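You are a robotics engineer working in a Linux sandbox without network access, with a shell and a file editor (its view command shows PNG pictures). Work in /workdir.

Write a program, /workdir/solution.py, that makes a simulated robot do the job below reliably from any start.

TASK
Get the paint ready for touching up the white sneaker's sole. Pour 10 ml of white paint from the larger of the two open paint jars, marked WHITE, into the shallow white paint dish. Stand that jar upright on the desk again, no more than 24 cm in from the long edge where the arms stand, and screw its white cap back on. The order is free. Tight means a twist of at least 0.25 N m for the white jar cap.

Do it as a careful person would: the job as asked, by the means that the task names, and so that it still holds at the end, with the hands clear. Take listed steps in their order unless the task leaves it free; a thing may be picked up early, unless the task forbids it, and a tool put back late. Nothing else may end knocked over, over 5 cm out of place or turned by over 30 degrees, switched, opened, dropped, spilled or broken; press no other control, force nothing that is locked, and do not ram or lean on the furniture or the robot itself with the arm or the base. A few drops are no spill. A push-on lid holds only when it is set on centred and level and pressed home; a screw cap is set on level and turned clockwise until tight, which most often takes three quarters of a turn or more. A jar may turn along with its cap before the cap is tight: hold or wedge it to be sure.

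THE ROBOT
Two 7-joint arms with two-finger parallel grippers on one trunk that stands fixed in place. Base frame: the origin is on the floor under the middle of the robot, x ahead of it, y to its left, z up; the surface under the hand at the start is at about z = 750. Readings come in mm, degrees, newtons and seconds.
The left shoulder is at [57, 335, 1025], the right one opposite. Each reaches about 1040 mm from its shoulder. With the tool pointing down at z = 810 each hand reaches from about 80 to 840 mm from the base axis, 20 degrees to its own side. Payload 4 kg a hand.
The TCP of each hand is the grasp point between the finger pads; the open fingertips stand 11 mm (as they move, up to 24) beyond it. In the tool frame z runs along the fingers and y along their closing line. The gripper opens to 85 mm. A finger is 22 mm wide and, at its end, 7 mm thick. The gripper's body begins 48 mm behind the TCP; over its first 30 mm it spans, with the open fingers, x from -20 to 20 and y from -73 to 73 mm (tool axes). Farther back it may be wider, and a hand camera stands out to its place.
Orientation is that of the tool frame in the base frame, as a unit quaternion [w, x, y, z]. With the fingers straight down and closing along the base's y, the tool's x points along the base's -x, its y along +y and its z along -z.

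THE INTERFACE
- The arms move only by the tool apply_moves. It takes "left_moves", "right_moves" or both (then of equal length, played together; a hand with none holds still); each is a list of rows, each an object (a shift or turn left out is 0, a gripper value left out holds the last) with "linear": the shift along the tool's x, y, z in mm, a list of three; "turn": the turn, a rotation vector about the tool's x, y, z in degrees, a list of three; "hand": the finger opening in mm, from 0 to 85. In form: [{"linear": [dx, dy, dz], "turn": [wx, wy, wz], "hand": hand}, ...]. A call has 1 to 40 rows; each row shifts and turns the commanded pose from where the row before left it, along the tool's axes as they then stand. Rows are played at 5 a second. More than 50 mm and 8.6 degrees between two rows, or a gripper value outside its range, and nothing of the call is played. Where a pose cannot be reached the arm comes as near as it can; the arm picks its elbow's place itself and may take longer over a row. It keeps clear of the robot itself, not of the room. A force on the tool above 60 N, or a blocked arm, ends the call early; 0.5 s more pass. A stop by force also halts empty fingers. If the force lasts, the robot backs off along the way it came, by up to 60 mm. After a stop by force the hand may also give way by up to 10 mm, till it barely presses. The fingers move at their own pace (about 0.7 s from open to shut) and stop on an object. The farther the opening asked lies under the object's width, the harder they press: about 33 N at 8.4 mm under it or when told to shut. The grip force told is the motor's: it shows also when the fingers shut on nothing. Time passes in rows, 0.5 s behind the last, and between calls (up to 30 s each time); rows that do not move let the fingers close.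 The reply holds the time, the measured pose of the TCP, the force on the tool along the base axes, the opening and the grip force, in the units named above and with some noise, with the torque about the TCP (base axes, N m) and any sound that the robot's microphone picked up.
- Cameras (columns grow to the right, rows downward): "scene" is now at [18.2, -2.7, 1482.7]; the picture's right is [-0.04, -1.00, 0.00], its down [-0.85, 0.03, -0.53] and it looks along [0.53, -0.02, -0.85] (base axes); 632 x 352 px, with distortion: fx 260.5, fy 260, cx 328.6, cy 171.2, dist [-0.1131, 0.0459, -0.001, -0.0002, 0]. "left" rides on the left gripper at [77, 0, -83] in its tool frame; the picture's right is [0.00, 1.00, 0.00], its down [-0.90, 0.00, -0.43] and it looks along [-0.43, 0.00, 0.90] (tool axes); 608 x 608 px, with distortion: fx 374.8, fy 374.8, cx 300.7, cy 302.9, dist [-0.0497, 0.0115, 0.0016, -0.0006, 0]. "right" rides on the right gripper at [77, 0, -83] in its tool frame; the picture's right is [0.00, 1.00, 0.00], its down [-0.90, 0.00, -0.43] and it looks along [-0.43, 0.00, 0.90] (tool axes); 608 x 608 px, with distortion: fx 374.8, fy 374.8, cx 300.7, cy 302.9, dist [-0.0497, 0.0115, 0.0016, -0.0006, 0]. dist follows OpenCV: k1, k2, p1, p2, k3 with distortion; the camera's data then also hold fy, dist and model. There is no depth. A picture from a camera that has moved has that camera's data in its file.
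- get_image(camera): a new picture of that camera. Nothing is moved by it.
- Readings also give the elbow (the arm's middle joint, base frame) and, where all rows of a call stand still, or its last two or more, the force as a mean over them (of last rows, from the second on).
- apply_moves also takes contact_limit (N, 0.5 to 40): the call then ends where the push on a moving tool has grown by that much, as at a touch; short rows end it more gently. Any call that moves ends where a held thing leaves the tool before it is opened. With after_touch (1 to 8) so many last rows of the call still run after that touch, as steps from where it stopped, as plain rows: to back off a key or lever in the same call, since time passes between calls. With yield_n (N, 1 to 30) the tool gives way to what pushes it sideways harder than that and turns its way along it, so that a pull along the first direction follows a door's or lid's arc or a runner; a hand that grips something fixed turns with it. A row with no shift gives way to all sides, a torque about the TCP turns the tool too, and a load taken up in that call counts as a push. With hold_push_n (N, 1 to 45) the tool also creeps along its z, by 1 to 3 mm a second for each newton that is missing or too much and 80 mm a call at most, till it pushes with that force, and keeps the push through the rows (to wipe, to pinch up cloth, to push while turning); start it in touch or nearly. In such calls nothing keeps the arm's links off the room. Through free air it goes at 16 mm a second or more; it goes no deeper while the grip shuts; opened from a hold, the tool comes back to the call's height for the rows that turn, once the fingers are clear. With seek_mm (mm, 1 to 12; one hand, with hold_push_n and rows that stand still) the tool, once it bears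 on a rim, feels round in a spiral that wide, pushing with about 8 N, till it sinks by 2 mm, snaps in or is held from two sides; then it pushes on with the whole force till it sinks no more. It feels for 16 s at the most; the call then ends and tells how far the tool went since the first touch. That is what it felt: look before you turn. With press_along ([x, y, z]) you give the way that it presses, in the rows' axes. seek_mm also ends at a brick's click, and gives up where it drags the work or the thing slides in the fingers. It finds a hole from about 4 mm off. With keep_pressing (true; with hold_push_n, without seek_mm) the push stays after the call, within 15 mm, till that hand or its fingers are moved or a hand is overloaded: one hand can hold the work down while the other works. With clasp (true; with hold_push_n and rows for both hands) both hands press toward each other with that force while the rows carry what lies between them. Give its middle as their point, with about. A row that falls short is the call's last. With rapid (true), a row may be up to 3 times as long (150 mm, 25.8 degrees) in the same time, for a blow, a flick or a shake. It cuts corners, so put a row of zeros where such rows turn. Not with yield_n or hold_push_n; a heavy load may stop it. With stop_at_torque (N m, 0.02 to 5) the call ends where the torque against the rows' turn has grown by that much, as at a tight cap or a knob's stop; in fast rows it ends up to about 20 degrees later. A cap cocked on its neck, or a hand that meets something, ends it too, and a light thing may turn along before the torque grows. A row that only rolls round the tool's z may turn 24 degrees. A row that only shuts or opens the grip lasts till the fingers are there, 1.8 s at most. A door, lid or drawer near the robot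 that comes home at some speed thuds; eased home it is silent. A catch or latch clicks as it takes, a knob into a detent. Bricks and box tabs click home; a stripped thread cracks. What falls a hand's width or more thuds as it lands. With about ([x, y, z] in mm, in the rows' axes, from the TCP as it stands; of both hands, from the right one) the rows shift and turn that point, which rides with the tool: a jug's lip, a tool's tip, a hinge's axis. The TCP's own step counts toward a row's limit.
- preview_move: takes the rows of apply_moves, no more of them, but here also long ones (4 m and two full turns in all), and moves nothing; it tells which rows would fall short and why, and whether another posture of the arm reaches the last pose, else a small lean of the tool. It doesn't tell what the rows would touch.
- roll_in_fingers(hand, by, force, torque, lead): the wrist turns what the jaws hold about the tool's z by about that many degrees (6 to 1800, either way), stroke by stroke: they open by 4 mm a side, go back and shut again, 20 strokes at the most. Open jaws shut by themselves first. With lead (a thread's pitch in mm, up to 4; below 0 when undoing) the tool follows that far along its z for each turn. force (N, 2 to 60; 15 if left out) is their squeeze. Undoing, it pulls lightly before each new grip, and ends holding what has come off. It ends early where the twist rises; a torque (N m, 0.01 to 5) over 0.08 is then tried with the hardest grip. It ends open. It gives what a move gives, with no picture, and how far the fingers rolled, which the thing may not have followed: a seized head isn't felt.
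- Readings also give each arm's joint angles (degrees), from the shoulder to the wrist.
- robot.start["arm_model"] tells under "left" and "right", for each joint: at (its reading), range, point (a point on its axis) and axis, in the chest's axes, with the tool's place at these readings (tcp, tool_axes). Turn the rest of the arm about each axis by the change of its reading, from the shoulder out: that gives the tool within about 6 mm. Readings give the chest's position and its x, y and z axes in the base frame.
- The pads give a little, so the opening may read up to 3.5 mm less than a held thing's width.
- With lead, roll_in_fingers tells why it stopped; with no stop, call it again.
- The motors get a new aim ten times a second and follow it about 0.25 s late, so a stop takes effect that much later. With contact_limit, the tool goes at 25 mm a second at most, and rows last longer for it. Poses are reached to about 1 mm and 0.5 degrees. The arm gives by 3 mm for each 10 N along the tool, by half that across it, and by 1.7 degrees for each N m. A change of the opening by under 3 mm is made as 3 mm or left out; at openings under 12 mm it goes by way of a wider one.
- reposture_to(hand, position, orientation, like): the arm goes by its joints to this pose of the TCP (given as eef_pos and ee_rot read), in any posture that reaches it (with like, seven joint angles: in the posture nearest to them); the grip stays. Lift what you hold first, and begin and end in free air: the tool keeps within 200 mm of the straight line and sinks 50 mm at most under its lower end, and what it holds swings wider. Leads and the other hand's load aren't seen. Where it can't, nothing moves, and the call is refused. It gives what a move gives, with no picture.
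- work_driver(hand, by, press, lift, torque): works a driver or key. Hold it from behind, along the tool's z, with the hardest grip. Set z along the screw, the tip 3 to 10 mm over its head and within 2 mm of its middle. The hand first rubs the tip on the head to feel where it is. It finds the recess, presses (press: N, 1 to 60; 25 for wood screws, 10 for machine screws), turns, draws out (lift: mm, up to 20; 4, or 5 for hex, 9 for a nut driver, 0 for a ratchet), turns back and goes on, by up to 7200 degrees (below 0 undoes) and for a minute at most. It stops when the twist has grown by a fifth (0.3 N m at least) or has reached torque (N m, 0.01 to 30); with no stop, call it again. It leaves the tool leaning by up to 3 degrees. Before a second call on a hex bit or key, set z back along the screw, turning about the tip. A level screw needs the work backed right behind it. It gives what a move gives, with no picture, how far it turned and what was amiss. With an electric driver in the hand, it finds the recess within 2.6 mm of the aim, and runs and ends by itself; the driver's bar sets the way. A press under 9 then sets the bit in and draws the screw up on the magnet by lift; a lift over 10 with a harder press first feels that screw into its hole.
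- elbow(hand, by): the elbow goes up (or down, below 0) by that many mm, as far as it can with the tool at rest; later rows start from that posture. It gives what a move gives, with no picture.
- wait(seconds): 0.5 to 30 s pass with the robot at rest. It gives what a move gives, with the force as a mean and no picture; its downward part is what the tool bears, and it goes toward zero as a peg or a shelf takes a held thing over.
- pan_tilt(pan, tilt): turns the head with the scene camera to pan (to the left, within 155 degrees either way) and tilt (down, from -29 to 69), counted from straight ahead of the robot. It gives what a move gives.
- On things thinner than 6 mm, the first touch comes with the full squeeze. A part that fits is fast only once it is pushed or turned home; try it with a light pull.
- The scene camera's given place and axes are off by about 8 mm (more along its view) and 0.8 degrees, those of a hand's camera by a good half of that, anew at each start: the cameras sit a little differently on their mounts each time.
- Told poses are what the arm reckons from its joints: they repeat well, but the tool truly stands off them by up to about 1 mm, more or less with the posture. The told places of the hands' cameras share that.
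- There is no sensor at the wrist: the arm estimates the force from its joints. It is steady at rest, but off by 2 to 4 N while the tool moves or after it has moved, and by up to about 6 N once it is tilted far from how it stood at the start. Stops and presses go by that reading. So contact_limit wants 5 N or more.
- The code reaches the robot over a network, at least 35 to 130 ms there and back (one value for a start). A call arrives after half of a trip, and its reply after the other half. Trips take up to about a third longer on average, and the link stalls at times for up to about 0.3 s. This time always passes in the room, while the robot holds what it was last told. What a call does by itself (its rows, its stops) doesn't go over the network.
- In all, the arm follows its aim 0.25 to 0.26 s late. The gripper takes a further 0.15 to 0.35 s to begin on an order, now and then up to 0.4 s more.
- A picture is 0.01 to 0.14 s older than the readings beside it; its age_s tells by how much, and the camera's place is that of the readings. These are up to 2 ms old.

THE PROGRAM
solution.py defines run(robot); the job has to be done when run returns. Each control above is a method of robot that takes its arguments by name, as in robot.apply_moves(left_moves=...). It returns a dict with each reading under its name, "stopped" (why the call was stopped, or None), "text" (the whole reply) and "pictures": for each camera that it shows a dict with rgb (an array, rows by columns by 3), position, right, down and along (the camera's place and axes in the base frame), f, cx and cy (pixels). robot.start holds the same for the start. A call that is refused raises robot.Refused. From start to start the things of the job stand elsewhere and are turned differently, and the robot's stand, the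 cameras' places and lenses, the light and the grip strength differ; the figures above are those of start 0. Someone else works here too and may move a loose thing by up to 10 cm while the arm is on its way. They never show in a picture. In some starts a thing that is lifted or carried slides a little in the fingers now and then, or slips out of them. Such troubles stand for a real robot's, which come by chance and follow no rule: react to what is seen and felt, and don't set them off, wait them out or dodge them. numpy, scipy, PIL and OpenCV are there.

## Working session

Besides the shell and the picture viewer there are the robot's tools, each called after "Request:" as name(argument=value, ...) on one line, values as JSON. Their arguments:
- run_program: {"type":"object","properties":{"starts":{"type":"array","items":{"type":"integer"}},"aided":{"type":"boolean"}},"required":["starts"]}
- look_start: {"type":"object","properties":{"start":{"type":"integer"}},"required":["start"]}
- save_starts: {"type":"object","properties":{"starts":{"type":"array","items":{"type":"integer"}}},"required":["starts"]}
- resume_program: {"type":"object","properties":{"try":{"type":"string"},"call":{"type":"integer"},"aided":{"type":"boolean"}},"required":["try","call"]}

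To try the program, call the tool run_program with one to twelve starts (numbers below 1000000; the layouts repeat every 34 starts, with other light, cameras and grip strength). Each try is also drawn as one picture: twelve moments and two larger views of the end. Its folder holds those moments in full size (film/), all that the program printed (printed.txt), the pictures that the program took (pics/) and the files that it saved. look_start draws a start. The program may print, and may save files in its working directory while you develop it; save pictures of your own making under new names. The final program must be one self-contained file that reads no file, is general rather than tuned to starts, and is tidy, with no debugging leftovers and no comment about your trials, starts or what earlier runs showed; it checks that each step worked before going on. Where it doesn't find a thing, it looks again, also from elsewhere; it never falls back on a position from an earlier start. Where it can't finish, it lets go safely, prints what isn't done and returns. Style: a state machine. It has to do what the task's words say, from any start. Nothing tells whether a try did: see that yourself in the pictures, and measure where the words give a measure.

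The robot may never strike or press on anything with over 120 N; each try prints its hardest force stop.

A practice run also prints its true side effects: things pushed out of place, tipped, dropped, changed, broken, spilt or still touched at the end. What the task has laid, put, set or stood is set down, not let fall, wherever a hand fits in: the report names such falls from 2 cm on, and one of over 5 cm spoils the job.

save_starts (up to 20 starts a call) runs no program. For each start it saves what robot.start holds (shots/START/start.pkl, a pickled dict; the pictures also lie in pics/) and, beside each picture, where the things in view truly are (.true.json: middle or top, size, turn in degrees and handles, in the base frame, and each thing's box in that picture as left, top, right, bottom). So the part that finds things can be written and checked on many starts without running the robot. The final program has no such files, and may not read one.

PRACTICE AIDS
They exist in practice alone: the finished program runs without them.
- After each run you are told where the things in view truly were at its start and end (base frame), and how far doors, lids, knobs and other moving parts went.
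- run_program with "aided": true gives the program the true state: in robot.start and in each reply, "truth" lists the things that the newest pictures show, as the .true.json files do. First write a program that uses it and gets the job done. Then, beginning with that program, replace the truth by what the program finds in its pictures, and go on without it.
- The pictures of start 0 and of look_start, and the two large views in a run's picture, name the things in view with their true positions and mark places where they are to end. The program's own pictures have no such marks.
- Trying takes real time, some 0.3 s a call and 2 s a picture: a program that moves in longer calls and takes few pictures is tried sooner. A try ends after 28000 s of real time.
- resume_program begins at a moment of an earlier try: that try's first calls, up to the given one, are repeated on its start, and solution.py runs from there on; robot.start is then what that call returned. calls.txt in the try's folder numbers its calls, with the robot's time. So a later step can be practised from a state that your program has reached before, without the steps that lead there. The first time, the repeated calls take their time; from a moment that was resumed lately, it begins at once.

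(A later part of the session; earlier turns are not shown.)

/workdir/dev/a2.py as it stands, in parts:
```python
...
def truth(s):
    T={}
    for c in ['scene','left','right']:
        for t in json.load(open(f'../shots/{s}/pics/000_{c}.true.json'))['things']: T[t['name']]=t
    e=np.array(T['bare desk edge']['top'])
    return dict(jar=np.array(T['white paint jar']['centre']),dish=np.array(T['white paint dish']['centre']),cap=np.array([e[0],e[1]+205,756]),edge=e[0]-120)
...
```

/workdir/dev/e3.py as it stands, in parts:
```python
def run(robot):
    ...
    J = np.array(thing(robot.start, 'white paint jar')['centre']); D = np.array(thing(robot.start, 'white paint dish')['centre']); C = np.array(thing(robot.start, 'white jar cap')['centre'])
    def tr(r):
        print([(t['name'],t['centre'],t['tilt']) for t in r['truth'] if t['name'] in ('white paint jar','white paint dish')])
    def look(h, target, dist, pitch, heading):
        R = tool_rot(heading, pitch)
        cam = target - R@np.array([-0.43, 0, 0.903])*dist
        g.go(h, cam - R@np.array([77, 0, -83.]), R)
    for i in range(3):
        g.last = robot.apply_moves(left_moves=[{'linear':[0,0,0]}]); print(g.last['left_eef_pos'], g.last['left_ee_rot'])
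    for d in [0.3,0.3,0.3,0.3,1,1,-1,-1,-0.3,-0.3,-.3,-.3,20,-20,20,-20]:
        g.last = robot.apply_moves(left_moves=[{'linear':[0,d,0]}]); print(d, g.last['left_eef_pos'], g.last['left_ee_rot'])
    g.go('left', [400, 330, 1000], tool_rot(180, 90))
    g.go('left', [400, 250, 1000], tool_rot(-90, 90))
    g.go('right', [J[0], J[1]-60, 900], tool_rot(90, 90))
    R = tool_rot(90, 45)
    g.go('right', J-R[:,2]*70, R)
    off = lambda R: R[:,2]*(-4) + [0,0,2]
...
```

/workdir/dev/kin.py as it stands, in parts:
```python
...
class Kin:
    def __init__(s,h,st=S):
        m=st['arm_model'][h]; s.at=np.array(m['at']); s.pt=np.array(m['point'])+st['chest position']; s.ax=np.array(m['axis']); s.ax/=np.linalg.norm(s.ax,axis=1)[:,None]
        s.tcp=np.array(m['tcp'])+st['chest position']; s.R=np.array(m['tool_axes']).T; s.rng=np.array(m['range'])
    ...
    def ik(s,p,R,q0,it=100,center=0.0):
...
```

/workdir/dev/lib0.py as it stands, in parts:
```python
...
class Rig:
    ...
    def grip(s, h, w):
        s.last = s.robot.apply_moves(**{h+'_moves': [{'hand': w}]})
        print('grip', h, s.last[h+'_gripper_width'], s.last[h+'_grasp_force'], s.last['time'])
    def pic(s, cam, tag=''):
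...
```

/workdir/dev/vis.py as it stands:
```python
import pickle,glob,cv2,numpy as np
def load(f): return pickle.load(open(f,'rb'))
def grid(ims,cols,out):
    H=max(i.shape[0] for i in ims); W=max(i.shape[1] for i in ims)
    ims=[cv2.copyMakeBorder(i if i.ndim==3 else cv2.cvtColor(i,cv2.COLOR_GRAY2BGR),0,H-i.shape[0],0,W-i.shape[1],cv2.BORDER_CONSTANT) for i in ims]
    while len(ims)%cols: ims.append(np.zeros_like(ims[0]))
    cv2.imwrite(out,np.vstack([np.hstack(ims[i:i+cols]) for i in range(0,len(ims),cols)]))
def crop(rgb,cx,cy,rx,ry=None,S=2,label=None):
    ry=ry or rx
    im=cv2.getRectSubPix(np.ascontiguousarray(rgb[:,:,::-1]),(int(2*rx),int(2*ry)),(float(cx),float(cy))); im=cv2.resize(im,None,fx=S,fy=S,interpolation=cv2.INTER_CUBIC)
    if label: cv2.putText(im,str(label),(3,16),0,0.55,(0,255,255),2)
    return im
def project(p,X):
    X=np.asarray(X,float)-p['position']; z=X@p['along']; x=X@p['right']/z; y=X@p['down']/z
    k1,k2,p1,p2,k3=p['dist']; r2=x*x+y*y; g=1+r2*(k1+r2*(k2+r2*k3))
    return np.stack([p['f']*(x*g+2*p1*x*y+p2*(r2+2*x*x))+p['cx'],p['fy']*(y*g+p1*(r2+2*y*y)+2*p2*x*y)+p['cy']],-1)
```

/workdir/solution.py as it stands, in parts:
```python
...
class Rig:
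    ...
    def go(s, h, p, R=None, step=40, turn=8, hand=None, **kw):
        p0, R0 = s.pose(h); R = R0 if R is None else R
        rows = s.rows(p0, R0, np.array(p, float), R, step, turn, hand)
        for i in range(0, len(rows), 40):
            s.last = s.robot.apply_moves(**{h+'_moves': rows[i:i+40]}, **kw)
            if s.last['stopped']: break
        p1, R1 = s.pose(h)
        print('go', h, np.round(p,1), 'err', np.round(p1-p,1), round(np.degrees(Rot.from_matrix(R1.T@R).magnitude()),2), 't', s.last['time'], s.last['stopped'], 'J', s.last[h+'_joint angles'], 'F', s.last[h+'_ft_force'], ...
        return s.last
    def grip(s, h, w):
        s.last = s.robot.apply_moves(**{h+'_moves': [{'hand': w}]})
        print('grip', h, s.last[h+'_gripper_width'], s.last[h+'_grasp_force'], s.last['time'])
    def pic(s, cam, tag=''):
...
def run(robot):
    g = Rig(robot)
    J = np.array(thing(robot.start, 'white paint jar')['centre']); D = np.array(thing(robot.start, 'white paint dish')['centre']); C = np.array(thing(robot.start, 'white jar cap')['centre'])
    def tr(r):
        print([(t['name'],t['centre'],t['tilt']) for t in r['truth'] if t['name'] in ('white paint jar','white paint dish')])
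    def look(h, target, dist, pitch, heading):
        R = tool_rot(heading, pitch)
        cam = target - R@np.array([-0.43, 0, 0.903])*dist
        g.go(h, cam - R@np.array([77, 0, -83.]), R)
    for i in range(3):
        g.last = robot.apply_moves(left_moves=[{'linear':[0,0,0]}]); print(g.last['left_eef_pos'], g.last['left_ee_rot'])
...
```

```bash
mkdir -p /workdir/src; cd /workdir/src; cat > 10_head.py <<'E'
"""Pour 10 ml of white paint into the dish, stand the jar on the desk and cap it.

The dish is put on the kitchen scale and the paint is measured by weight, read
from the scale's display. The right hand does the looking, carrying, pouring
and screwing; the left hand holds the jar while the cap is turned.

Lengths are in mm, angles in degrees, places in the robot's base frame.
"""
import itertools
from typing import NamedTuple

import cv2
import numpy as np
from scipy import ndimage, optimize, sparse
from scipy.sparse.csgraph import dijkstra
from scipy.spatial.transform import Rotation

UP = np.array([0.0, 0.0, 1.0])
DESK = 750.0            # height of the desk top
STRIP = 240.0           # depth of the bare strip along the desk's near edge
CLUTTER = 180.0         # how tall the things behind the strip may be
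TRAVEL = DESK + 200.0   # an empty hand crosses the desk at this height


class Kind(NamedTuple):
    """A round white thing, and how it is seen and held."""
    name: str
    radius: float
    height: float
    edges: tuple    # (radius, weight) of the brightness steps seen on its top
    score: float    # least match with these edges
    opening: float  # finger opening on the way to it
    tips: float     # height of the shut fingertips over its foot
    pitches: tuple  # tool pitches at which it may be held, the best first


JAR = Kind('jar', 21.0, 42.0, ((17.8, 0.7), (20.2, -0.3)), 0.45, 64.0, 6.0, (105,))
DISH = Kind('dish', 36.0, 29.0, ((33.0, 0.5), (35.6, -0.5)), 0.45, 85.0, 7.0,
            (90, 80, 100, 70, 110))
CAP = Kind('cap', 22.0, 12.0, ((21.5, -1.0),), 0.6, 64.0, 3.0, (90,))


class Trouble(Exception):
    """A step did not work."""


class Dropped(Trouble):
    """What the right hand held has left its fingers."""
E
cat > 20_motion.py <<'E'


# ---------------------------------------------------------------- moving

def toward(heading):
    """Level unit vector(s) of a heading, counted from the base's x."""
    angle = np.radians(heading)
    return np.stack([np.cos(angle), np.sin(angle), 0.0 * angle], -1)


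def tool_axes(heading, pitch):
    """Tool frame(s), as columns, with the fingers `pitch` below `heading`."""
    ahead, angle = toward(heading), np.radians(pitch)
    along = ahead * np.cos(angle) - UP * np.sin(angle)
    front = ahead * np.sin(angle) + UP * np.cos(angle)
    return np.stack([front, np.cross(along, front), along], -1)


def nearest_turn(angle, near):
    """`angle`, give or take full turns, as near as can be to `near`."""
    return near + (angle - near + 180.0) % 360.0 - 180.0


def apart(a, b):
    """Level distance between points."""
    return np.linalg.norm((np.asarray(a) - b)[..., :2], axis=-1)


def tip_reach(opening):
    """How far the fingertips stand beyond the TCP."""
    return np.interp(opening, (0, 41, 52, 62, 70, 85), (24.5, 22.4, 20.7, 18.5, 16.3, 11))


class Pose(NamedTuple):
    """A tool pose whose closing line is level. Headings are not wrapped."""
    at: np.ndarray
    heading: float
    pitch: float

    @property
    def axes(self):
        return tool_axes(self.heading, self.pitch)

    def shifted(self, by):
        return self._replace(at=self.at + by)

    def at_height(self, z):
        return self.shifted((z - self.at[2]) * UP)

    def bringing(self, point, place):
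        """This orientation, with the tool-frame `point` at `place`."""
        return self._replace(at=place - self.axes @ point)


class Rig:
    """The robot and its newest readings."""

    def __init__(self, robot):
        self.robot = robot
        self.readings = robot.start

    def call(self, control, **arguments):
        try:
            self.readings = getattr(self.robot, control)(**arguments)
        except self.robot.Refused as refusal:
            raise Trouble(f'{control} was refused: {refusal}') from refusal
        return self.readings['stopped']


class Arm:
    """One arm, moved through poses."""

    def __init__(self, rig, side):
        self.rig, self.side = rig, side
        model = rig.robot.start['arm_model'][side]
        joints = np.array(model['point'])[[1, 3, 5]]
        self.shoulder = joints[0] + rig.readings['chest position']
        links = np.diff(np.vstack([joints, model['tcp']]), axis=0)
        self.upper, self.fore, self.hand = np.linalg.norm(links, axis=1)
        self.heading = 0.0
        self.holding = None

    def read(self, name):
        return np.array(self.rig.readings[f'{self.side}_{name}'], float)

    @property
    def axes(self):
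        return Rotation.from_quat(np.roll(self.read('ee_rot'), -1)).as_matrix()

    @property
    def pose(self):
        _, closing, along = self.axes.T
        heading = nearest_turn(np.degrees(np.arctan2(closing[0], -closing[1])), self.heading)
        pitch = np.degrees(np.arctan2(-along[2], along @ toward(heading)))
        return Pose(self.read('eef_pos'), heading, pitch)

    def unwound(self, heading, at):
        """`heading`, counted so that the wrist need not pass its stop to reach it."""
        out = at - self.shoulder
        return nearest_turn(heading, np.degrees(np.arctan2(out[1], out[0])) + 10.0)

    def play(self, rows, **options):
        stopped = self.rig.call('apply_moves', **{f'{self.side}_moves': rows}, **options)
        self.heading = self.pose.heading
        if self.holding and not self.has(self.holding):
            lost, self.holding = self.holding, None
            raise Dropped(f'the {lost.name} left the fingers')
        return stopped

    def rows(self, poses, step, turn, opening):
        """Rows that lead from the measured pose through `poses`, at an even pace."""
        way = np.array([[*pose.at, pose.heading, pose.pitch] for pose in (self.pose, *poses)])
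        legs = np.diff(way, axis=0)
        lengths = np.maximum(np.linalg.norm(legs[:, :3], axis=1) / step,
                             np.linalg.norm(legs[:, 3:], axis=1) / turn)
        marks = np.r_[0.0, np.cumsum(lengths + 1e-6)]
        at, axes, rows = way[0, :3], self.axes, []
        for mark in np.linspace(0.0, marks[-1], int(np.ceil(marks[-1])) + 1)[1:]:
            *place, heading, pitch = (np.interp(mark, marks, column) for column in way.T)
            aim = tool_axes(heading, pitch)
            row = {'linear': (axes.T @ (place - at)).tolist(),
                   'turn': Rotation.from_matrix(axes.T @ aim).as_rotvec(degrees=True).tolist()}
            if opening is not None:
                row['hand'] = opening
            rows.append(row)
            at, axes = np.array(place), aim
        return rows

    def push(self, *poses, step=45.0, turn=8.0, opening=None, **options):
        """Move through `poses`; tell why the robot stopped early, if it did."""
        rows = self.rows(poses, step, turn, opening)
        for part in np.array_split(rows, -(-len(rows) // 20) if len(rows) > 40 else 1):
            stopped = self.play(list(part), **options)
            if stopped:
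                return stopped
        return None

    def move(self, *poses, **pace):
        """Move through `poses` in free air, and check the arrival."""
        stopped = self.push(*poses, **pace)
        goal, now = poses[-1], self.pose
        miss = np.linalg.norm(goal.at - now.at)
        twist = Rotation.from_matrix(goal.axes.T @ self.axes).magnitude()
        if stopped or miss > 12.0 or np.degrees(twist) > 4.0:
            raise Trouble(f'the {self.side} hand did not arrive ({stopped or "out of reach"})')

    def settle(self, goal, within=0.6):
        """Take out what is left of the error at `goal`."""
        for _ in range(2):
            twist = np.degrees(Rotation.from_matrix(goal.axes.T @ self.axes).magnitude())
            if np.linalg.norm(goal.at - self.pose.at) <= within and twist <= 0.5:
                return
            self.move(goal)

    def travel(self, goal, **pace):
        """Go to `goal` over the top of everything on the desk."""
        here = self.pose
        goal = goal._replace(heading=self.unwound(goal.heading, goal.at))
        if apart(here.at, goal.at) < 25.0 and abs(here.heading - goal.heading) < 10.0:
            self.move(goal, **pace)
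        else:
            self.move(here.at_height(max(TRAVEL, here.at[2])),
                      goal.at_height(max(TRAVEL, goal.at[2])), goal, **pace)

    def reposture(self, goal, like):
        turn = Rotation.from_matrix(goal.axes).as_quat()
        self.rig.call('reposture_to', hand=self.side, position=goal.at.tolist(),
                      orientation=np.roll(turn, 1).tolist(), like=list(like))
        self.heading = goal.heading

    def grip(self, opening):
        self.play([{'hand': opening}])

    def let_go(self, opening):
        self.holding = None
        self.grip(opening)

    def has(self, kind):
        """Whether the fingers squeeze something as wide as `kind`."""
        return (-5.0 < self.read('gripper_width') - 2 * kind.radius < 3.0
                and self.read('grasp_force') > 8.0)


# ---------------------------------------------------------------- planning

class Planner:
    """Chooses grips and low carrying routes that suit the arm and touch nothing."""

    def __init__(self, arm, edge):
        self.arm, self.edge = arm, edge

    @staticmethod
    def hand_spheres(opening):
        """Spheres (x, y, z, radius) in the tool frame that enclose the hand."""
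        half = opening / 2
        side = [(half + 3, tip_reach(opening) - 9, 12), (half + 8, -8, 14),
                (half + 20, -32, 16), (57, -66, 17)]
        fingers = [(0, sign * y, z, radius) for y, z, radius in side for sign in (-1, 1)]
        body = [(0, 0, -100, 42), (-10, 0, -145, 55), (0, 0, -200, 48), (85, 0, -100, 24)]
        return np.array(fingers + body, float)

    def strain(self, at, axes):
        """How near the arm is to its stops and to a stretched wrist."""
        arm = self.arm
        reach = at - arm.hand * axes[..., 2] - arm.shoulder
        span = np.linalg.norm(reach, axis=-1, keepdims=True)
        out = reach / span
        aside = np.cross(out, UP)
        aside /= np.linalg.norm(aside, axis=-1, keepdims=True)
        along = (arm.upper ** 2 - arm.fore ** 2 + span ** 2) / (2 * span)
        bow = np.sqrt(np.maximum(arm.upper ** 2 - along ** 2, 0.0))
        elbow = along * out + bow * (0.99 * np.cross(aside, out) + 0.14 * aside)
        x, y, z = np.einsum('...ij,...i->j...', axes, reach - elbow)
        roll = np.degrees(np.abs(np.arctan2(y, x)))
        bend = np.degrees(np.arctan2(np.hypot(x, y), z))
        return (np.maximum(0.0, 285.0 - span[..., 0]) ** 2 / 40.0
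                + np.maximum(0.0, roll - 135.0) ** 2 / 15.0
                + np.maximum(0.0, 25.0 - bend) ** 2 / 10.0)

    def cost(self, at, heading, pitch, spheres, things):
        """Cost of tool pose(s); `things` are (kind, top centre) to keep off."""
        axes = tool_axes(heading, pitch)
        centres = at[..., None, :] + np.einsum('...ij,kj->...ki', axes, spheres[:, :3])
        radii = spheres[:, 3]
        height = centres[..., 2] - radii - DESK
        # Tall things behind the strip may lean out over it.
        over = centres[..., 0] + radii - (self.edge + STRIP + 8.0 - 0.25 * height)
        cost = np.where(height < CLUTTER, np.maximum(over, 0.0), 0.0).max(-1)
        for kind, top in things:
            gap = np.hypot(np.maximum(apart(centres, top) - kind.radius, 0.0),
                           np.maximum(centres[..., 2] - top[2], 0.0)) - radii
            cost = cost + np.maximum(0.0, 22.0 - gap.min(-1)) ** 2 / 4.0
        return cost + self.strain(at, axes)

    def grip_for(self, kind, top, things, heading, pitches=None):
        """The best pose for holding `kind` at `top`, turned little from `heading`."""
        spheres, choices = self.hand_spheres(kind.opening), []
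        for rank, pitch in enumerate(pitches or kind.pitches):
            for turned in range(0, 360, 15):
                pose = grip_pose(kind, top, self.arm.unwound(turned, top), pitch)
                cost = self.cost(*pose, spheres, things)
                choices.append((cost + 3.0 * rank + 0.03 * abs(pose.heading - heading), pose))
        return min(choices, key=lambda choice: choice[0])[1]

    def route(self, start, goal, kind, things):
        """Poses that carry `kind` level along the strip, at the height of `start`."""
        ends = np.array([[*pose.at[:2], pose.heading] for pose in (start, goal)])
        spacing = np.array([20.0, 25.0, 15.0])
        low = [self.edge + 30.0, ends[:, 1].min() - 100.0, -195.0]
        high = [self.edge + STRIP + 11.0, ends[:, 1].max() + 150.0, 255.0]
        grid = np.stack(np.meshgrid(*map(np.arange, low, high, spacing), indexing='ij'), -1)
        load = [(0.0, 0.0, tip_reach(2 * kind.radius) - kind.radius / 2, kind.radius + 4)]
        spheres = np.vstack([self.hand_spheres(2 * kind.radius), load])
        nodes = grid.reshape(-1, 3)
        at = np.c_[nodes[:, :2], np.full(len(nodes), start.at[2])]
        cost = self.cost(at, nodes[:, 2], start.pitch, spheres, things)
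        index = np.arange(len(nodes)).reshape(grid.shape[:3])
        links = []
        for step in itertools.product((-1, 0, 1), repeat=3):
            if step > (0, 0, 0):
                a, b = (index[tuple(slice(max(0, way * s), n + min(0, way * s))
                                    for s, n in zip(step, index.shape))].ravel()
                        for way in (-1, 1))
                length = np.linalg.norm(step * spacing * (1.0, 1.0, 2.0))
                links.append((length * (1.0 + (cost[a] + cost[b]) / 8.0), a, b))
        weights, a, b = map(np.concatenate, zip(*links))
        first, last = (np.linalg.norm((nodes - end) / spacing, axis=1).argmin() for end in ends)
        graph = sparse.coo_matrix((weights, (a, b)), shape=(len(nodes),) * 2)
        _, before = dijkstra(graph, directed=False, indices=last, return_predecessors=True)
        path = [first]
        while path[-1] != last:
            path.append(before[path[-1]])
        way = np.vstack([ends[:1], nodes[path[1:-1]], ends[1:]])
        way[1:-1] = (way[:-2] + 2 * way[1:-1] + way[2:]) / 4
        return [Pose(np.array([x, y, start.at[2]]), heading, start.pitch)
                for x, y, heading in way]


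def grip_pose(kind, top, heading, pitch):
    """The pose in which the fingers shut on `kind`, whose top centre is at `top`."""
    height = kind.tips + tip_reach(2 * kind.radius) * np.sin(np.radians(pitch))
    return Pose(top + (height - kind.height) * UP, heading, pitch)
E
cd ../dev; cat > k3.py <<'E'
import sys,time; sys.path.insert(0,'/workdir/dev')
exec(open('/workdir/src/10_head.py').read()+open('/workdir/src/20_motion.py').read())
from a2 import truth, load
from kin import Kin
class R: pass
K=Kin('right')
def follow(q,poses):
    worst=0; lim=0; mb=99
    for p in poses:
        q,e=K.path(q,p.at,p.axes,n=2,center=0.1); worst=max(worst,e); lim=max(lim,abs(q[6])); mb=min(mb,q[5])
    return q,round(worst,3),int(lim),int(mb)
for s in range(34):
    T=truth(s); r=R(); r.start=load(f'../shots/{s}/start.pkl'); arm=Arm(Rig(r),'right'); P=Planner(arm,T['edge'])
    jar=np.r_[T['jar'][:2],792]; dish=np.r_[T['dish'][:2],779]; cap=np.r_[T['cap'][:2],762]; yd=cap[1]-205
    out=[s]
    for kind,top,things,hd in ((DISH,dish,[(JAR,jar),(CAP,cap)],0),(JAR,jar,[(CAP,cap)],-30)):
        t=time.time(); g=P.grip_for(kind,top,things,hd)
        up=g.shifted(20*UP); goal=Pose(np.array([T['edge']+180,yd-675,up.at[2]]),-105 if kind is JAR else (90 if g.heading>0 else -90),g.pitch)
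        rt=P.route(up,goal,kind,things); t=time.time()-t
        sp=P.hand_spheres(2*kind.radius)
        c=[P.cost(*p,sp,things) for p in rt]
        q0=np.array([0,20,-20,90,8,70,0.]); q0,_=K.ik(np.array([450,-300,1000.]),tool_axes(0,90),q0,center=0.1)
        n=12; pre=[Pose(np.array([450,-300,1000.])*(1-a)+a*g.at_height(950).at,g.heading*a,90+(g.pitch-90)*a) for a in np.linspace(0,1,n)]+[g.at_height(z) for z in (900,850,800)]+[g]
        q,w1,l1,b1=follow(q0,pre); qg=q.copy(); q,w2,l2,b2=follow(q,rt)
        out+=[kind.name,int(top[0]-T['edge']),int(top[1]),'h',int(g.heading),g.pitch,'c',int(P.cost(*g,P.hand_spheres(kind.opening),things)),int(max(c)),'n',len(rt),'j4',int(qg[3]),'e',max(w1,w2),max(l1,l2),min(b1,b2),'|']
    print(*out,round(t,2))
E
python3 k3.py
```

```text
0 dish 136 -76 h 45 90 c 0 28 n 27 j4 110 e 0.0 103 29 | jar 41 43 h -30 105 c 0 23 n 32 j4 103 e 0.0 85 27 | 0.05
1 dish 110 -258 h 30 100 c 0 28 n 22 j4 129 e 0.0 102 27 | jar 25 163 h -30 105 c 0 23 n 39 j4 91 e 0.0 95 25 | 0.05
2 dish 177 -151 h 150 100 c 0 28 n 26 j4 124 e 0.0 105 24 | jar 190 74 h 165 105 c 0 23 n 35 j4 94 e 0.0 77 29 | 0.04
3 dish 160 -387 h -74 80 c 1 28 n 19 j4 134 e 0.0 101 12 | jar 148 2 h 90 105 c 0 23 n 34 j4 92 e 0.0 40 27 | 0.05
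4 dish 89 -184 h 0 100 c 0 28 n 27 j4 128 e 0.0 39 26 | jar 194 -134 h 165 105 c 3 23 n 29 j4 125 e 0.0 96 30 | 0.04
5 dish 74 -256 h 0 100 c 0 28 n 22 j4 135 e 0.0 41 22 | jar 239 74 h 179 105 c 46 51 n 37 j4 92 e 0.0 96 31 | 0.04
6 dish 47 -196 h 15 100 c 0 28 n 26 j4 135 e 0.0 107 23 | jar 195 56 h 180 105 c 2 23 n 36 j4 100 e 0.0 91 32 | 0.05
7 dish 49 -291 h 0 110 c 0 27 n 20 j4 132 e 0.0 28 32 | jar 123 -102 h -60 105 c 0 23 n 28 j4 124 e 0.0 80 22 | 0.04
8 dish 172 -356 h 120 100 c 5 28 n 18 j4 134 e 0.0 108 16 | jar 198 -10 h 180 105 c 5 23 n 32 j4 110 e 0.0 95 35 | 0.04
9 dish 51 -249 h 30 100 c 3 28 n 24 j4 138 e 0.0 108 21 | jar 21 -27 h -29 105 c 0 23 n 33 j4 122 e 0.0 76 24 | 0.04
10 dish 47 -69 h 0 90 c 1 28 n 29 j4 128 e 0.0 85 20 | jar 196 -115 h 165 105 c 4 23 n 27 j4 122 e 0.0 93 32 | 0.04
11 dish 146 -71 h -59 90 c 0 28 n 31 j4 116 e 0.0 108 19 | jar 198 182 h 180 105 c 5 23 n 41 j4 75 e 0.0 94 32 | 0.06
12 dish 228 -207 h 165 110 c 24 28 n 28 j4 122 e 0.0 105 26 | jar 99 -1 h -45 105 c 0 23 n 34 j4 105 e 0.0 81 27 | 0.04
13 dish 40 -178 h 15 100 c 0 28 n 23 j4 134 e 0.0 93 23 | jar 88 62 h -30 105 c 0 23 n 32 j4 101 e 0.0 81 26 | 0.05
14 dish 61 -122 h 0 100 c 0 28 n 27 j4 126 e 0.0 49 26 | jar 239 -146 h 164 105 c 48 52 n 28 j4 119 e 0.0 100 31 | 0.04
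15 dish 226 -196 h 165 110 c 21 27 n 28 j4 122 e 0.0 103 27 | jar 99 -85 h -30 105 c 0 23 n 31 j4 110 e 0.0 66 27 | 0.04
16 dish 51 -179 h 0 100 c 0 28 n 23 j4 134 e 0.0 45 22 | jar 209 34 h 180 105 c 16 23 n 32 j4 102 e 0.0 94 35 | 0.04
17 dish 173 -130 h 135 100 c 0 28 n 25 j4 119 e 0.0 98 25 | jar 228 -18 h 180 105 c 35 40 n 31 j4 108 e 0.0 99 36 | 0.04
18 dish 180 -259 h 135 100 c 5 28 n 24 j4 131 e 0.0 111 21 | jar 120 -141 h -45 105 c 0 23 n 28 j4 123 e 0.0 62 26 | 0.04
19 dish 146 -221 h -59 90 c 3 28 n 23 j4 130 e 0.0 90 17 | jar 36 -104 h -15 105 c 0 23 n 28 j4 127 e 0.0 55 25 | 0.04
20 dish 47 -156 h 0 90 c 4 28 n 28 j4 132 e 0.0 86 16 | jar 189 -34 h 165 105 c 0 23 n 33 j4 105 e 0.0 88 40 | 0.04
21 dish 176 -224 h 135 100 c 0 28 n 19 j4 129 e 0.0 92 24 | jar 220 49 h 179 105 c 27 32 n 31 j4 98 e 0.0 95 35 | 0.04
22 dish 165 32 h -60 80 c 2 28 n 35 j4 88 e 0.0 115 23 | jar 163 -61 h 120 105 c 0 23 n 30 j4 101 e 0.0 50 38 | 0.04
23 dish 45 -161 h 0 100 c 0 28 n 28 j4 133 e 0.0 49 22 | jar 12 21 h -30 105 c 0 23 n 35 j4 117 e 0.0 83 24 | 0.05
24 dish 61 -41 h 0 90 c 0 28 n 32 j4 122 e 0.0 83 17 | jar 187 -214 h 150 105 c 0 23 n 26 j4 131 e 0.0 95 26 | 0.04
25 dish 103 -152 h 0 90 c 4 28 n 29 j4 131 e 0.0 79 17 | jar 21 -183 h 0 105 c 0 23 n 27 j4 134 e 0.0 44 25 | 0.04
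26 dish 141 -9 h -59 90 c 0 28 n 32 j4 101 e 0.0 110 25 | jar 45 74 h -30 105 c 0 23 n 35 j4 98 e 0.0 88 27 | 0.04
27 dish 40 -92 h 0 90 c 4 28 n 28 j4 132 e 0.0 89 17 | jar 46 172 h -30 105 c 0 23 n 37 j4 87 e 0.0 93 25 | 0.05
28 dish 64 -185 h 0 100 c 1 28 n 25 j4 132 e 0.0 40 23 | jar 43 -74 h -30 105 c 0 23 n 29 j4 126 e 0.0 66 24 | 0.04
29 dish 56 -154 h 0 100 c 0 28 n 28 j4 130 e 0.0 49 24 | jar 211 48 h 180 105 c 18 23 n 37 j4 100 e 0.0 94 32 | 0.05
30 dish 61 -274 h 15 100 c 2 28 n 23 j4 138 e 0.0 108 21 | jar 58 -47 h -30 105 c 0 23 n 32 j4 120 e 0.0 70 25 | 0.04
31 dish 118 -164 h -30 90 c 2 28 n 25 j4 130 e 0.0 84 18 | jar 190 44 h 165 105 c 0 23 n 34 j4 99 e 0.0 78 31 | 0.05
32 dish 50 -171 h 0 100 c 0 28 n 23 j4 133 e 0.0 45 22 | jar 246 -119 h 165 105 c 54 59 n 28 j4 115 e 0.0 97 32 | 0.03
33 dish 24 -182 h 30 100 c 0 28 n 23 j4 129 e 0.0 94 28 | jar 19 -71 h -29 105 c 0 23 n 27 j4 121 e 0.0 65 27 | 0.04
```

```bash
cd /workdir/dev; cat > e4.py <<'E'

import pickle, time
def run(robot):
    rig = Rig(robot); right = Arm(rig, 'right'); left = Arm(rig, 'left'); n = [0]; known = {}
    orig = rig.call
    def call(control, **a):
        s = orig(control, **a); r = rig.readings
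        for side in ('right', 'left'):
            if side + '_moves' in a or a.get('hand') == side:
                arm = right if side == 'right' else left; p = arm.pose
                print(f"{r['time']:.1f} {control[:5]} {side[0]} n{len(a.get(side+'_moves', []))}", np.round(p.at, 1), round(p.heading, 1), round(p.pitch, 1), 'w', r[side+'_gripper_width'], r[side+'_grasp_force'], 'F', r[side+'_ft_force'], 'T', r[side+'_ft_torque'], 'J', np.round(r[side+'_joint angles']).astype(int).tolist(), s or '')
        return s
    rig.call = call
    def note(r):
        for t in r['truth']: known[t['name']] = t
    def pic(tag, cam='right'):
        r = robot.get_image(camera=cam); n[0] += 1; note(r)
        pickle.dump({'pic': r['pictures'][cam], 'truth': r['truth'], 'taken': r.get('taken'), 'last': {k: v for k, v in rig.readings.items() if k not in ('pictures', 'truth')}}, open(f'p{n[0]:03d}_{cam}_{tag}.pkl', 'wb'))
        print('pic', n[0], tag, [(t['name'][6:], t['centre'], t['tilt']) for t in r['truth'] if t['name'].startswith('white') and 'tilt' in t])
    NAME = {'jar': 'white paint jar', 'dish': 'white paint dish', 'cap': 'white jar cap'}
    def top(kind):
        t = known[NAME[kind.name]]; return np.array([*t['centre'][:2], t['foot_top_z'][1]])
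    note(robot.start); e = known['bare desk edge']['top']; edge = e[0] - 120; plan = Planner(right, edge)
    park = Pose(np.array([330., 480, 1020]), -90., 90.)
    left.reposture(park, [-50, 16, -40, 105, 12, 66, 100])
    right.reposture(Pose(np.array([380., -250, 1050]), 180., 90.), [0, 15, -30, 95, 8, 70, 145])
    pic('survey')
    right.move(Pose(np.array([380., 30, 1050]), 180., 90.)); pic('survey')
    right.move(Pose(np.array([380., 200, 1050]), 180., 90.)); pic('survey')
    cap = top(CAP)
    for h, off in ((180, (60, 0, 75)), (90, (0, 0, 75)), (0, (60, 0, 75)), (0, (0, 0, 75))):
        right.move(Pose(cap, h, 90).bringing(np.array(off, float), cap)); pic('cal')
    right.travel(Pose(np.array([470., -720, 1030]), -90., 90.)); pic('scale')
    S = np.array([*known['kitchen scale']['centre'][:2], 768.])
    def pick(kind, things, heading, pitches=None):
        for _ in range(3):
            t = top(kind); g = plan.grip_for(kind, t, things, heading, pitches)
            right.travel(g.shifted(70 * UP), opening=kind.opening); pic('pre' + kind.name)
            if apart(t, top(kind)) < 4: break
        right.move(g.shifted(40 * UP)); right.settle(g.shifted(40 * UP))
        right.push(g, step=10.); right.grip(0); pic('grip' + kind.name)
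        assert right.has(kind); right.holding = kind
        return g, right.axes.T @ (t - right.pose.at)
    def put(kind, pose):
        right.move(pose.shifted(8 * UP), step=15.)
        right.push(pose.shifted(-2 * UP), step=2., contact_limit=6); right.let_go(kind.opening)
        right.move(pose.shifted(70 * UP)); pic('put' + kind.name)
    home = top(DISH)
    g, inh = pick(DISH, [(JAR, top(JAR)), (CAP, cap)], 0); home = top(DISH); gd = g
    up = g.shifted(28 * UP); hs = 90. if g.heading > 0 else -90.
    gate = Pose(np.array([edge + 140, S[1], up.at[2]]), hs, g.pitch)
    on = grip_pose(DISH, S + 29 * UP, hs, g.pitch)
    right.move(up, step=15.); pic('helddish')
    right.move(*plan.route(up, gate, DISH, [(JAR, top(JAR)), (CAP, cap)]), on.shifted(12 * UP), step=35.); pic('overscale')
    put(DISH, on)
    right.travel(Pose(top(DISH) + [-40, 20, 110], -105., 80.)); pic('tare')
    D = top(DISH)
    g, inh = pick(JAR, [(CAP, cap)], -30); gj = g
    up = g.shifted(28 * UP); right.move(up, step=15.); pic('heldjar')
    gate = Pose(np.array([edge + 140, S[1], up.at[2]]), -105., 105.)
    f = toward(-105.); A = tool_axes(-105., 105.)
    lip = inh + A.T @ (-19 * f); foot = inh + A.T @ (-21 * f - 42 * UP)
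    def tilted(t):
        p = Pose(D, -105., 105. - t); a = p.axes
        at = D - f * 0.35 * 42 * np.sin(np.radians(t)) - a @ lip
        at[2] = D[2] + 7 - (a @ foot)[2]
        return p._replace(at=at)
    right.move(*plan.route(up, gate, JAR, [(CAP, cap)]), tilted(0).shifted([-80, 0, 0]), tilted(0), step=35.); pic('pour00')
    right.move(tilted(10), tilted(20), turn=5.); pic('pour20')
    for t in (28, 34, 40, 46, 52, 58, 64):
        right.move(tilted(t), turn=3.); pic(f'pour{t}')
        for k in range(3):
            rig.call('wait', seconds=1.5); pic(f'pour{t}')
    right.move(tilted(40), tilted(20), turn=6.); pic('back20'); rig.call('wait', seconds=2); pic('back20')
    right.move(tilted(10), tilted(0), turn=6.); pic('back00'); rig.call('wait', seconds=2); pic('back00')
    spots = [np.array([edge + u, y, 792.]) for y in np.arange(-40, 320, 10.) for u in (150, 170, 130)]
    spot = next(s for s in spots if s[1] > home[1] + 100 and apart(s, cap) > 90)
    g = plan.grip_for(JAR, spot, [(CAP, cap)], -60)
    right.move(tilted(0).shifted([-80, 0, 0]), *plan.route(gate, g.shifted(28 * UP), JAR, [(CAP, cap)]), step=35.); pic('heldjar')
    put(JAR, g)
    g, inh = pick(CAP, [(JAR, top(JAR))], -20)
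    right.move(g.shifted(70 * UP), step=20.); pic('heldcap')
    J = top(JAR); H0 = -25.
    seat = grip_pose(CAP, J + 12 * UP, H0, 90)
    right.move(seat.shifted(60 * UP - 25 * toward(H0))); pic('jarwithcap')
    J = top(JAR); hold = Pose(np.array([*(J - 13 * toward(-80.))[:2], 769.5]), -80., 15.)
    back = hold.shifted(-70 * toward(-80.) + 15 * UP)
    left.move(back.shifted([0, 40, 110])._replace(pitch=45.), back, opening=70.); pic('lefthold', 'left')
    left.push(hold, step=12.); left.settle(hold); left.grip(0); pic('lefthold', 'left'); pic('jarwithcap')
    J = top(JAR); seat = grip_pose(CAP, J + 12 * UP, H0, 90)
    right.move(seat.shifted(5 * UP), step=20.); right.settle(seat.shifted(5 * UP)); pic('above', 'left')
    right.push(seat.shifted(-11 * UP), step=1.5, contact_limit=5); pic('touch', 'left')
    right.play([{}] * 3, hold_push_n=8, seek_mm=3); print(rig.readings['text'][:400]); pic('seek', 'left')
    total = 0
    for stroke in range(10):
        h = right.pose.heading
        s = right.play([{'turn': [0, 0, 8]}] * 9, hold_push_n=6, stop_at_torque=0.15); total += h - right.pose.heading
        print('TOTAL', total, rig.readings['left_ft_force'], rig.readings['left_ft_torque'], rig.readings['text'][:300].replace('\n', ' | ')); pic('stroke', 'left')
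        if s:
            for k in range(12):
                right.play([{'turn': [0, 0, 2]}, {}, {}]); print('   L', rig.readings['left_ft_force'], rig.readings['left_ft_torque'])
                if abs(rig.readings['right_ft_torque'][2]) > 0.55: break
            break
        right.let_go(54); right.move(right.pose._replace(heading=H0), turn=8.); right.grip(0)
    right.let_go(64); print('   L', rig.readings['left_ft_force'], rig.readings['left_ft_torque'])
    right.move(right.pose.shifted(80 * UP)); pic('capped', 'left'); pic('capped')
    left.let_go(70); left.move(back, step=20.); pic('capped', 'left'); left.move(back.shifted([0, 40, 110])._replace(pitch=45.), park)
    D = top(DISH); on = grip_pose(DISH, D, hs, gd.pitch)
    right.travel(on.shifted(70 * UP), opening=85.); pic('predish'); D = top(DISH); on = grip_pose(DISH, D, hs, gd.pitch)
    right.move(on.shifted(40 * UP)); right.settle(on.shifted(40 * UP)); right.push(on, step=10.); right.grip(0); right.holding = DISH
    gate = Pose(np.array([edge + 140, S[1], gd.at[2] + 28]), hs, gd.pitch)
    right.move(on.shifted(12 * UP), step=10.); pic('helddish')
    right.move(*plan.route(gate, gd.shifted(28 * UP), DISH, [(JAR, top(JAR))]), step=30.)
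    put(DISH, gd)
    right.move(right.pose.at_height(TRAVEL))
E
cat ../src/10_head.py ../src/20_motion.py e4.py > ../solution.py; python3 -c "import ast;ast.parse(open('../solution.py').read())"
```

```text
(no output)
```

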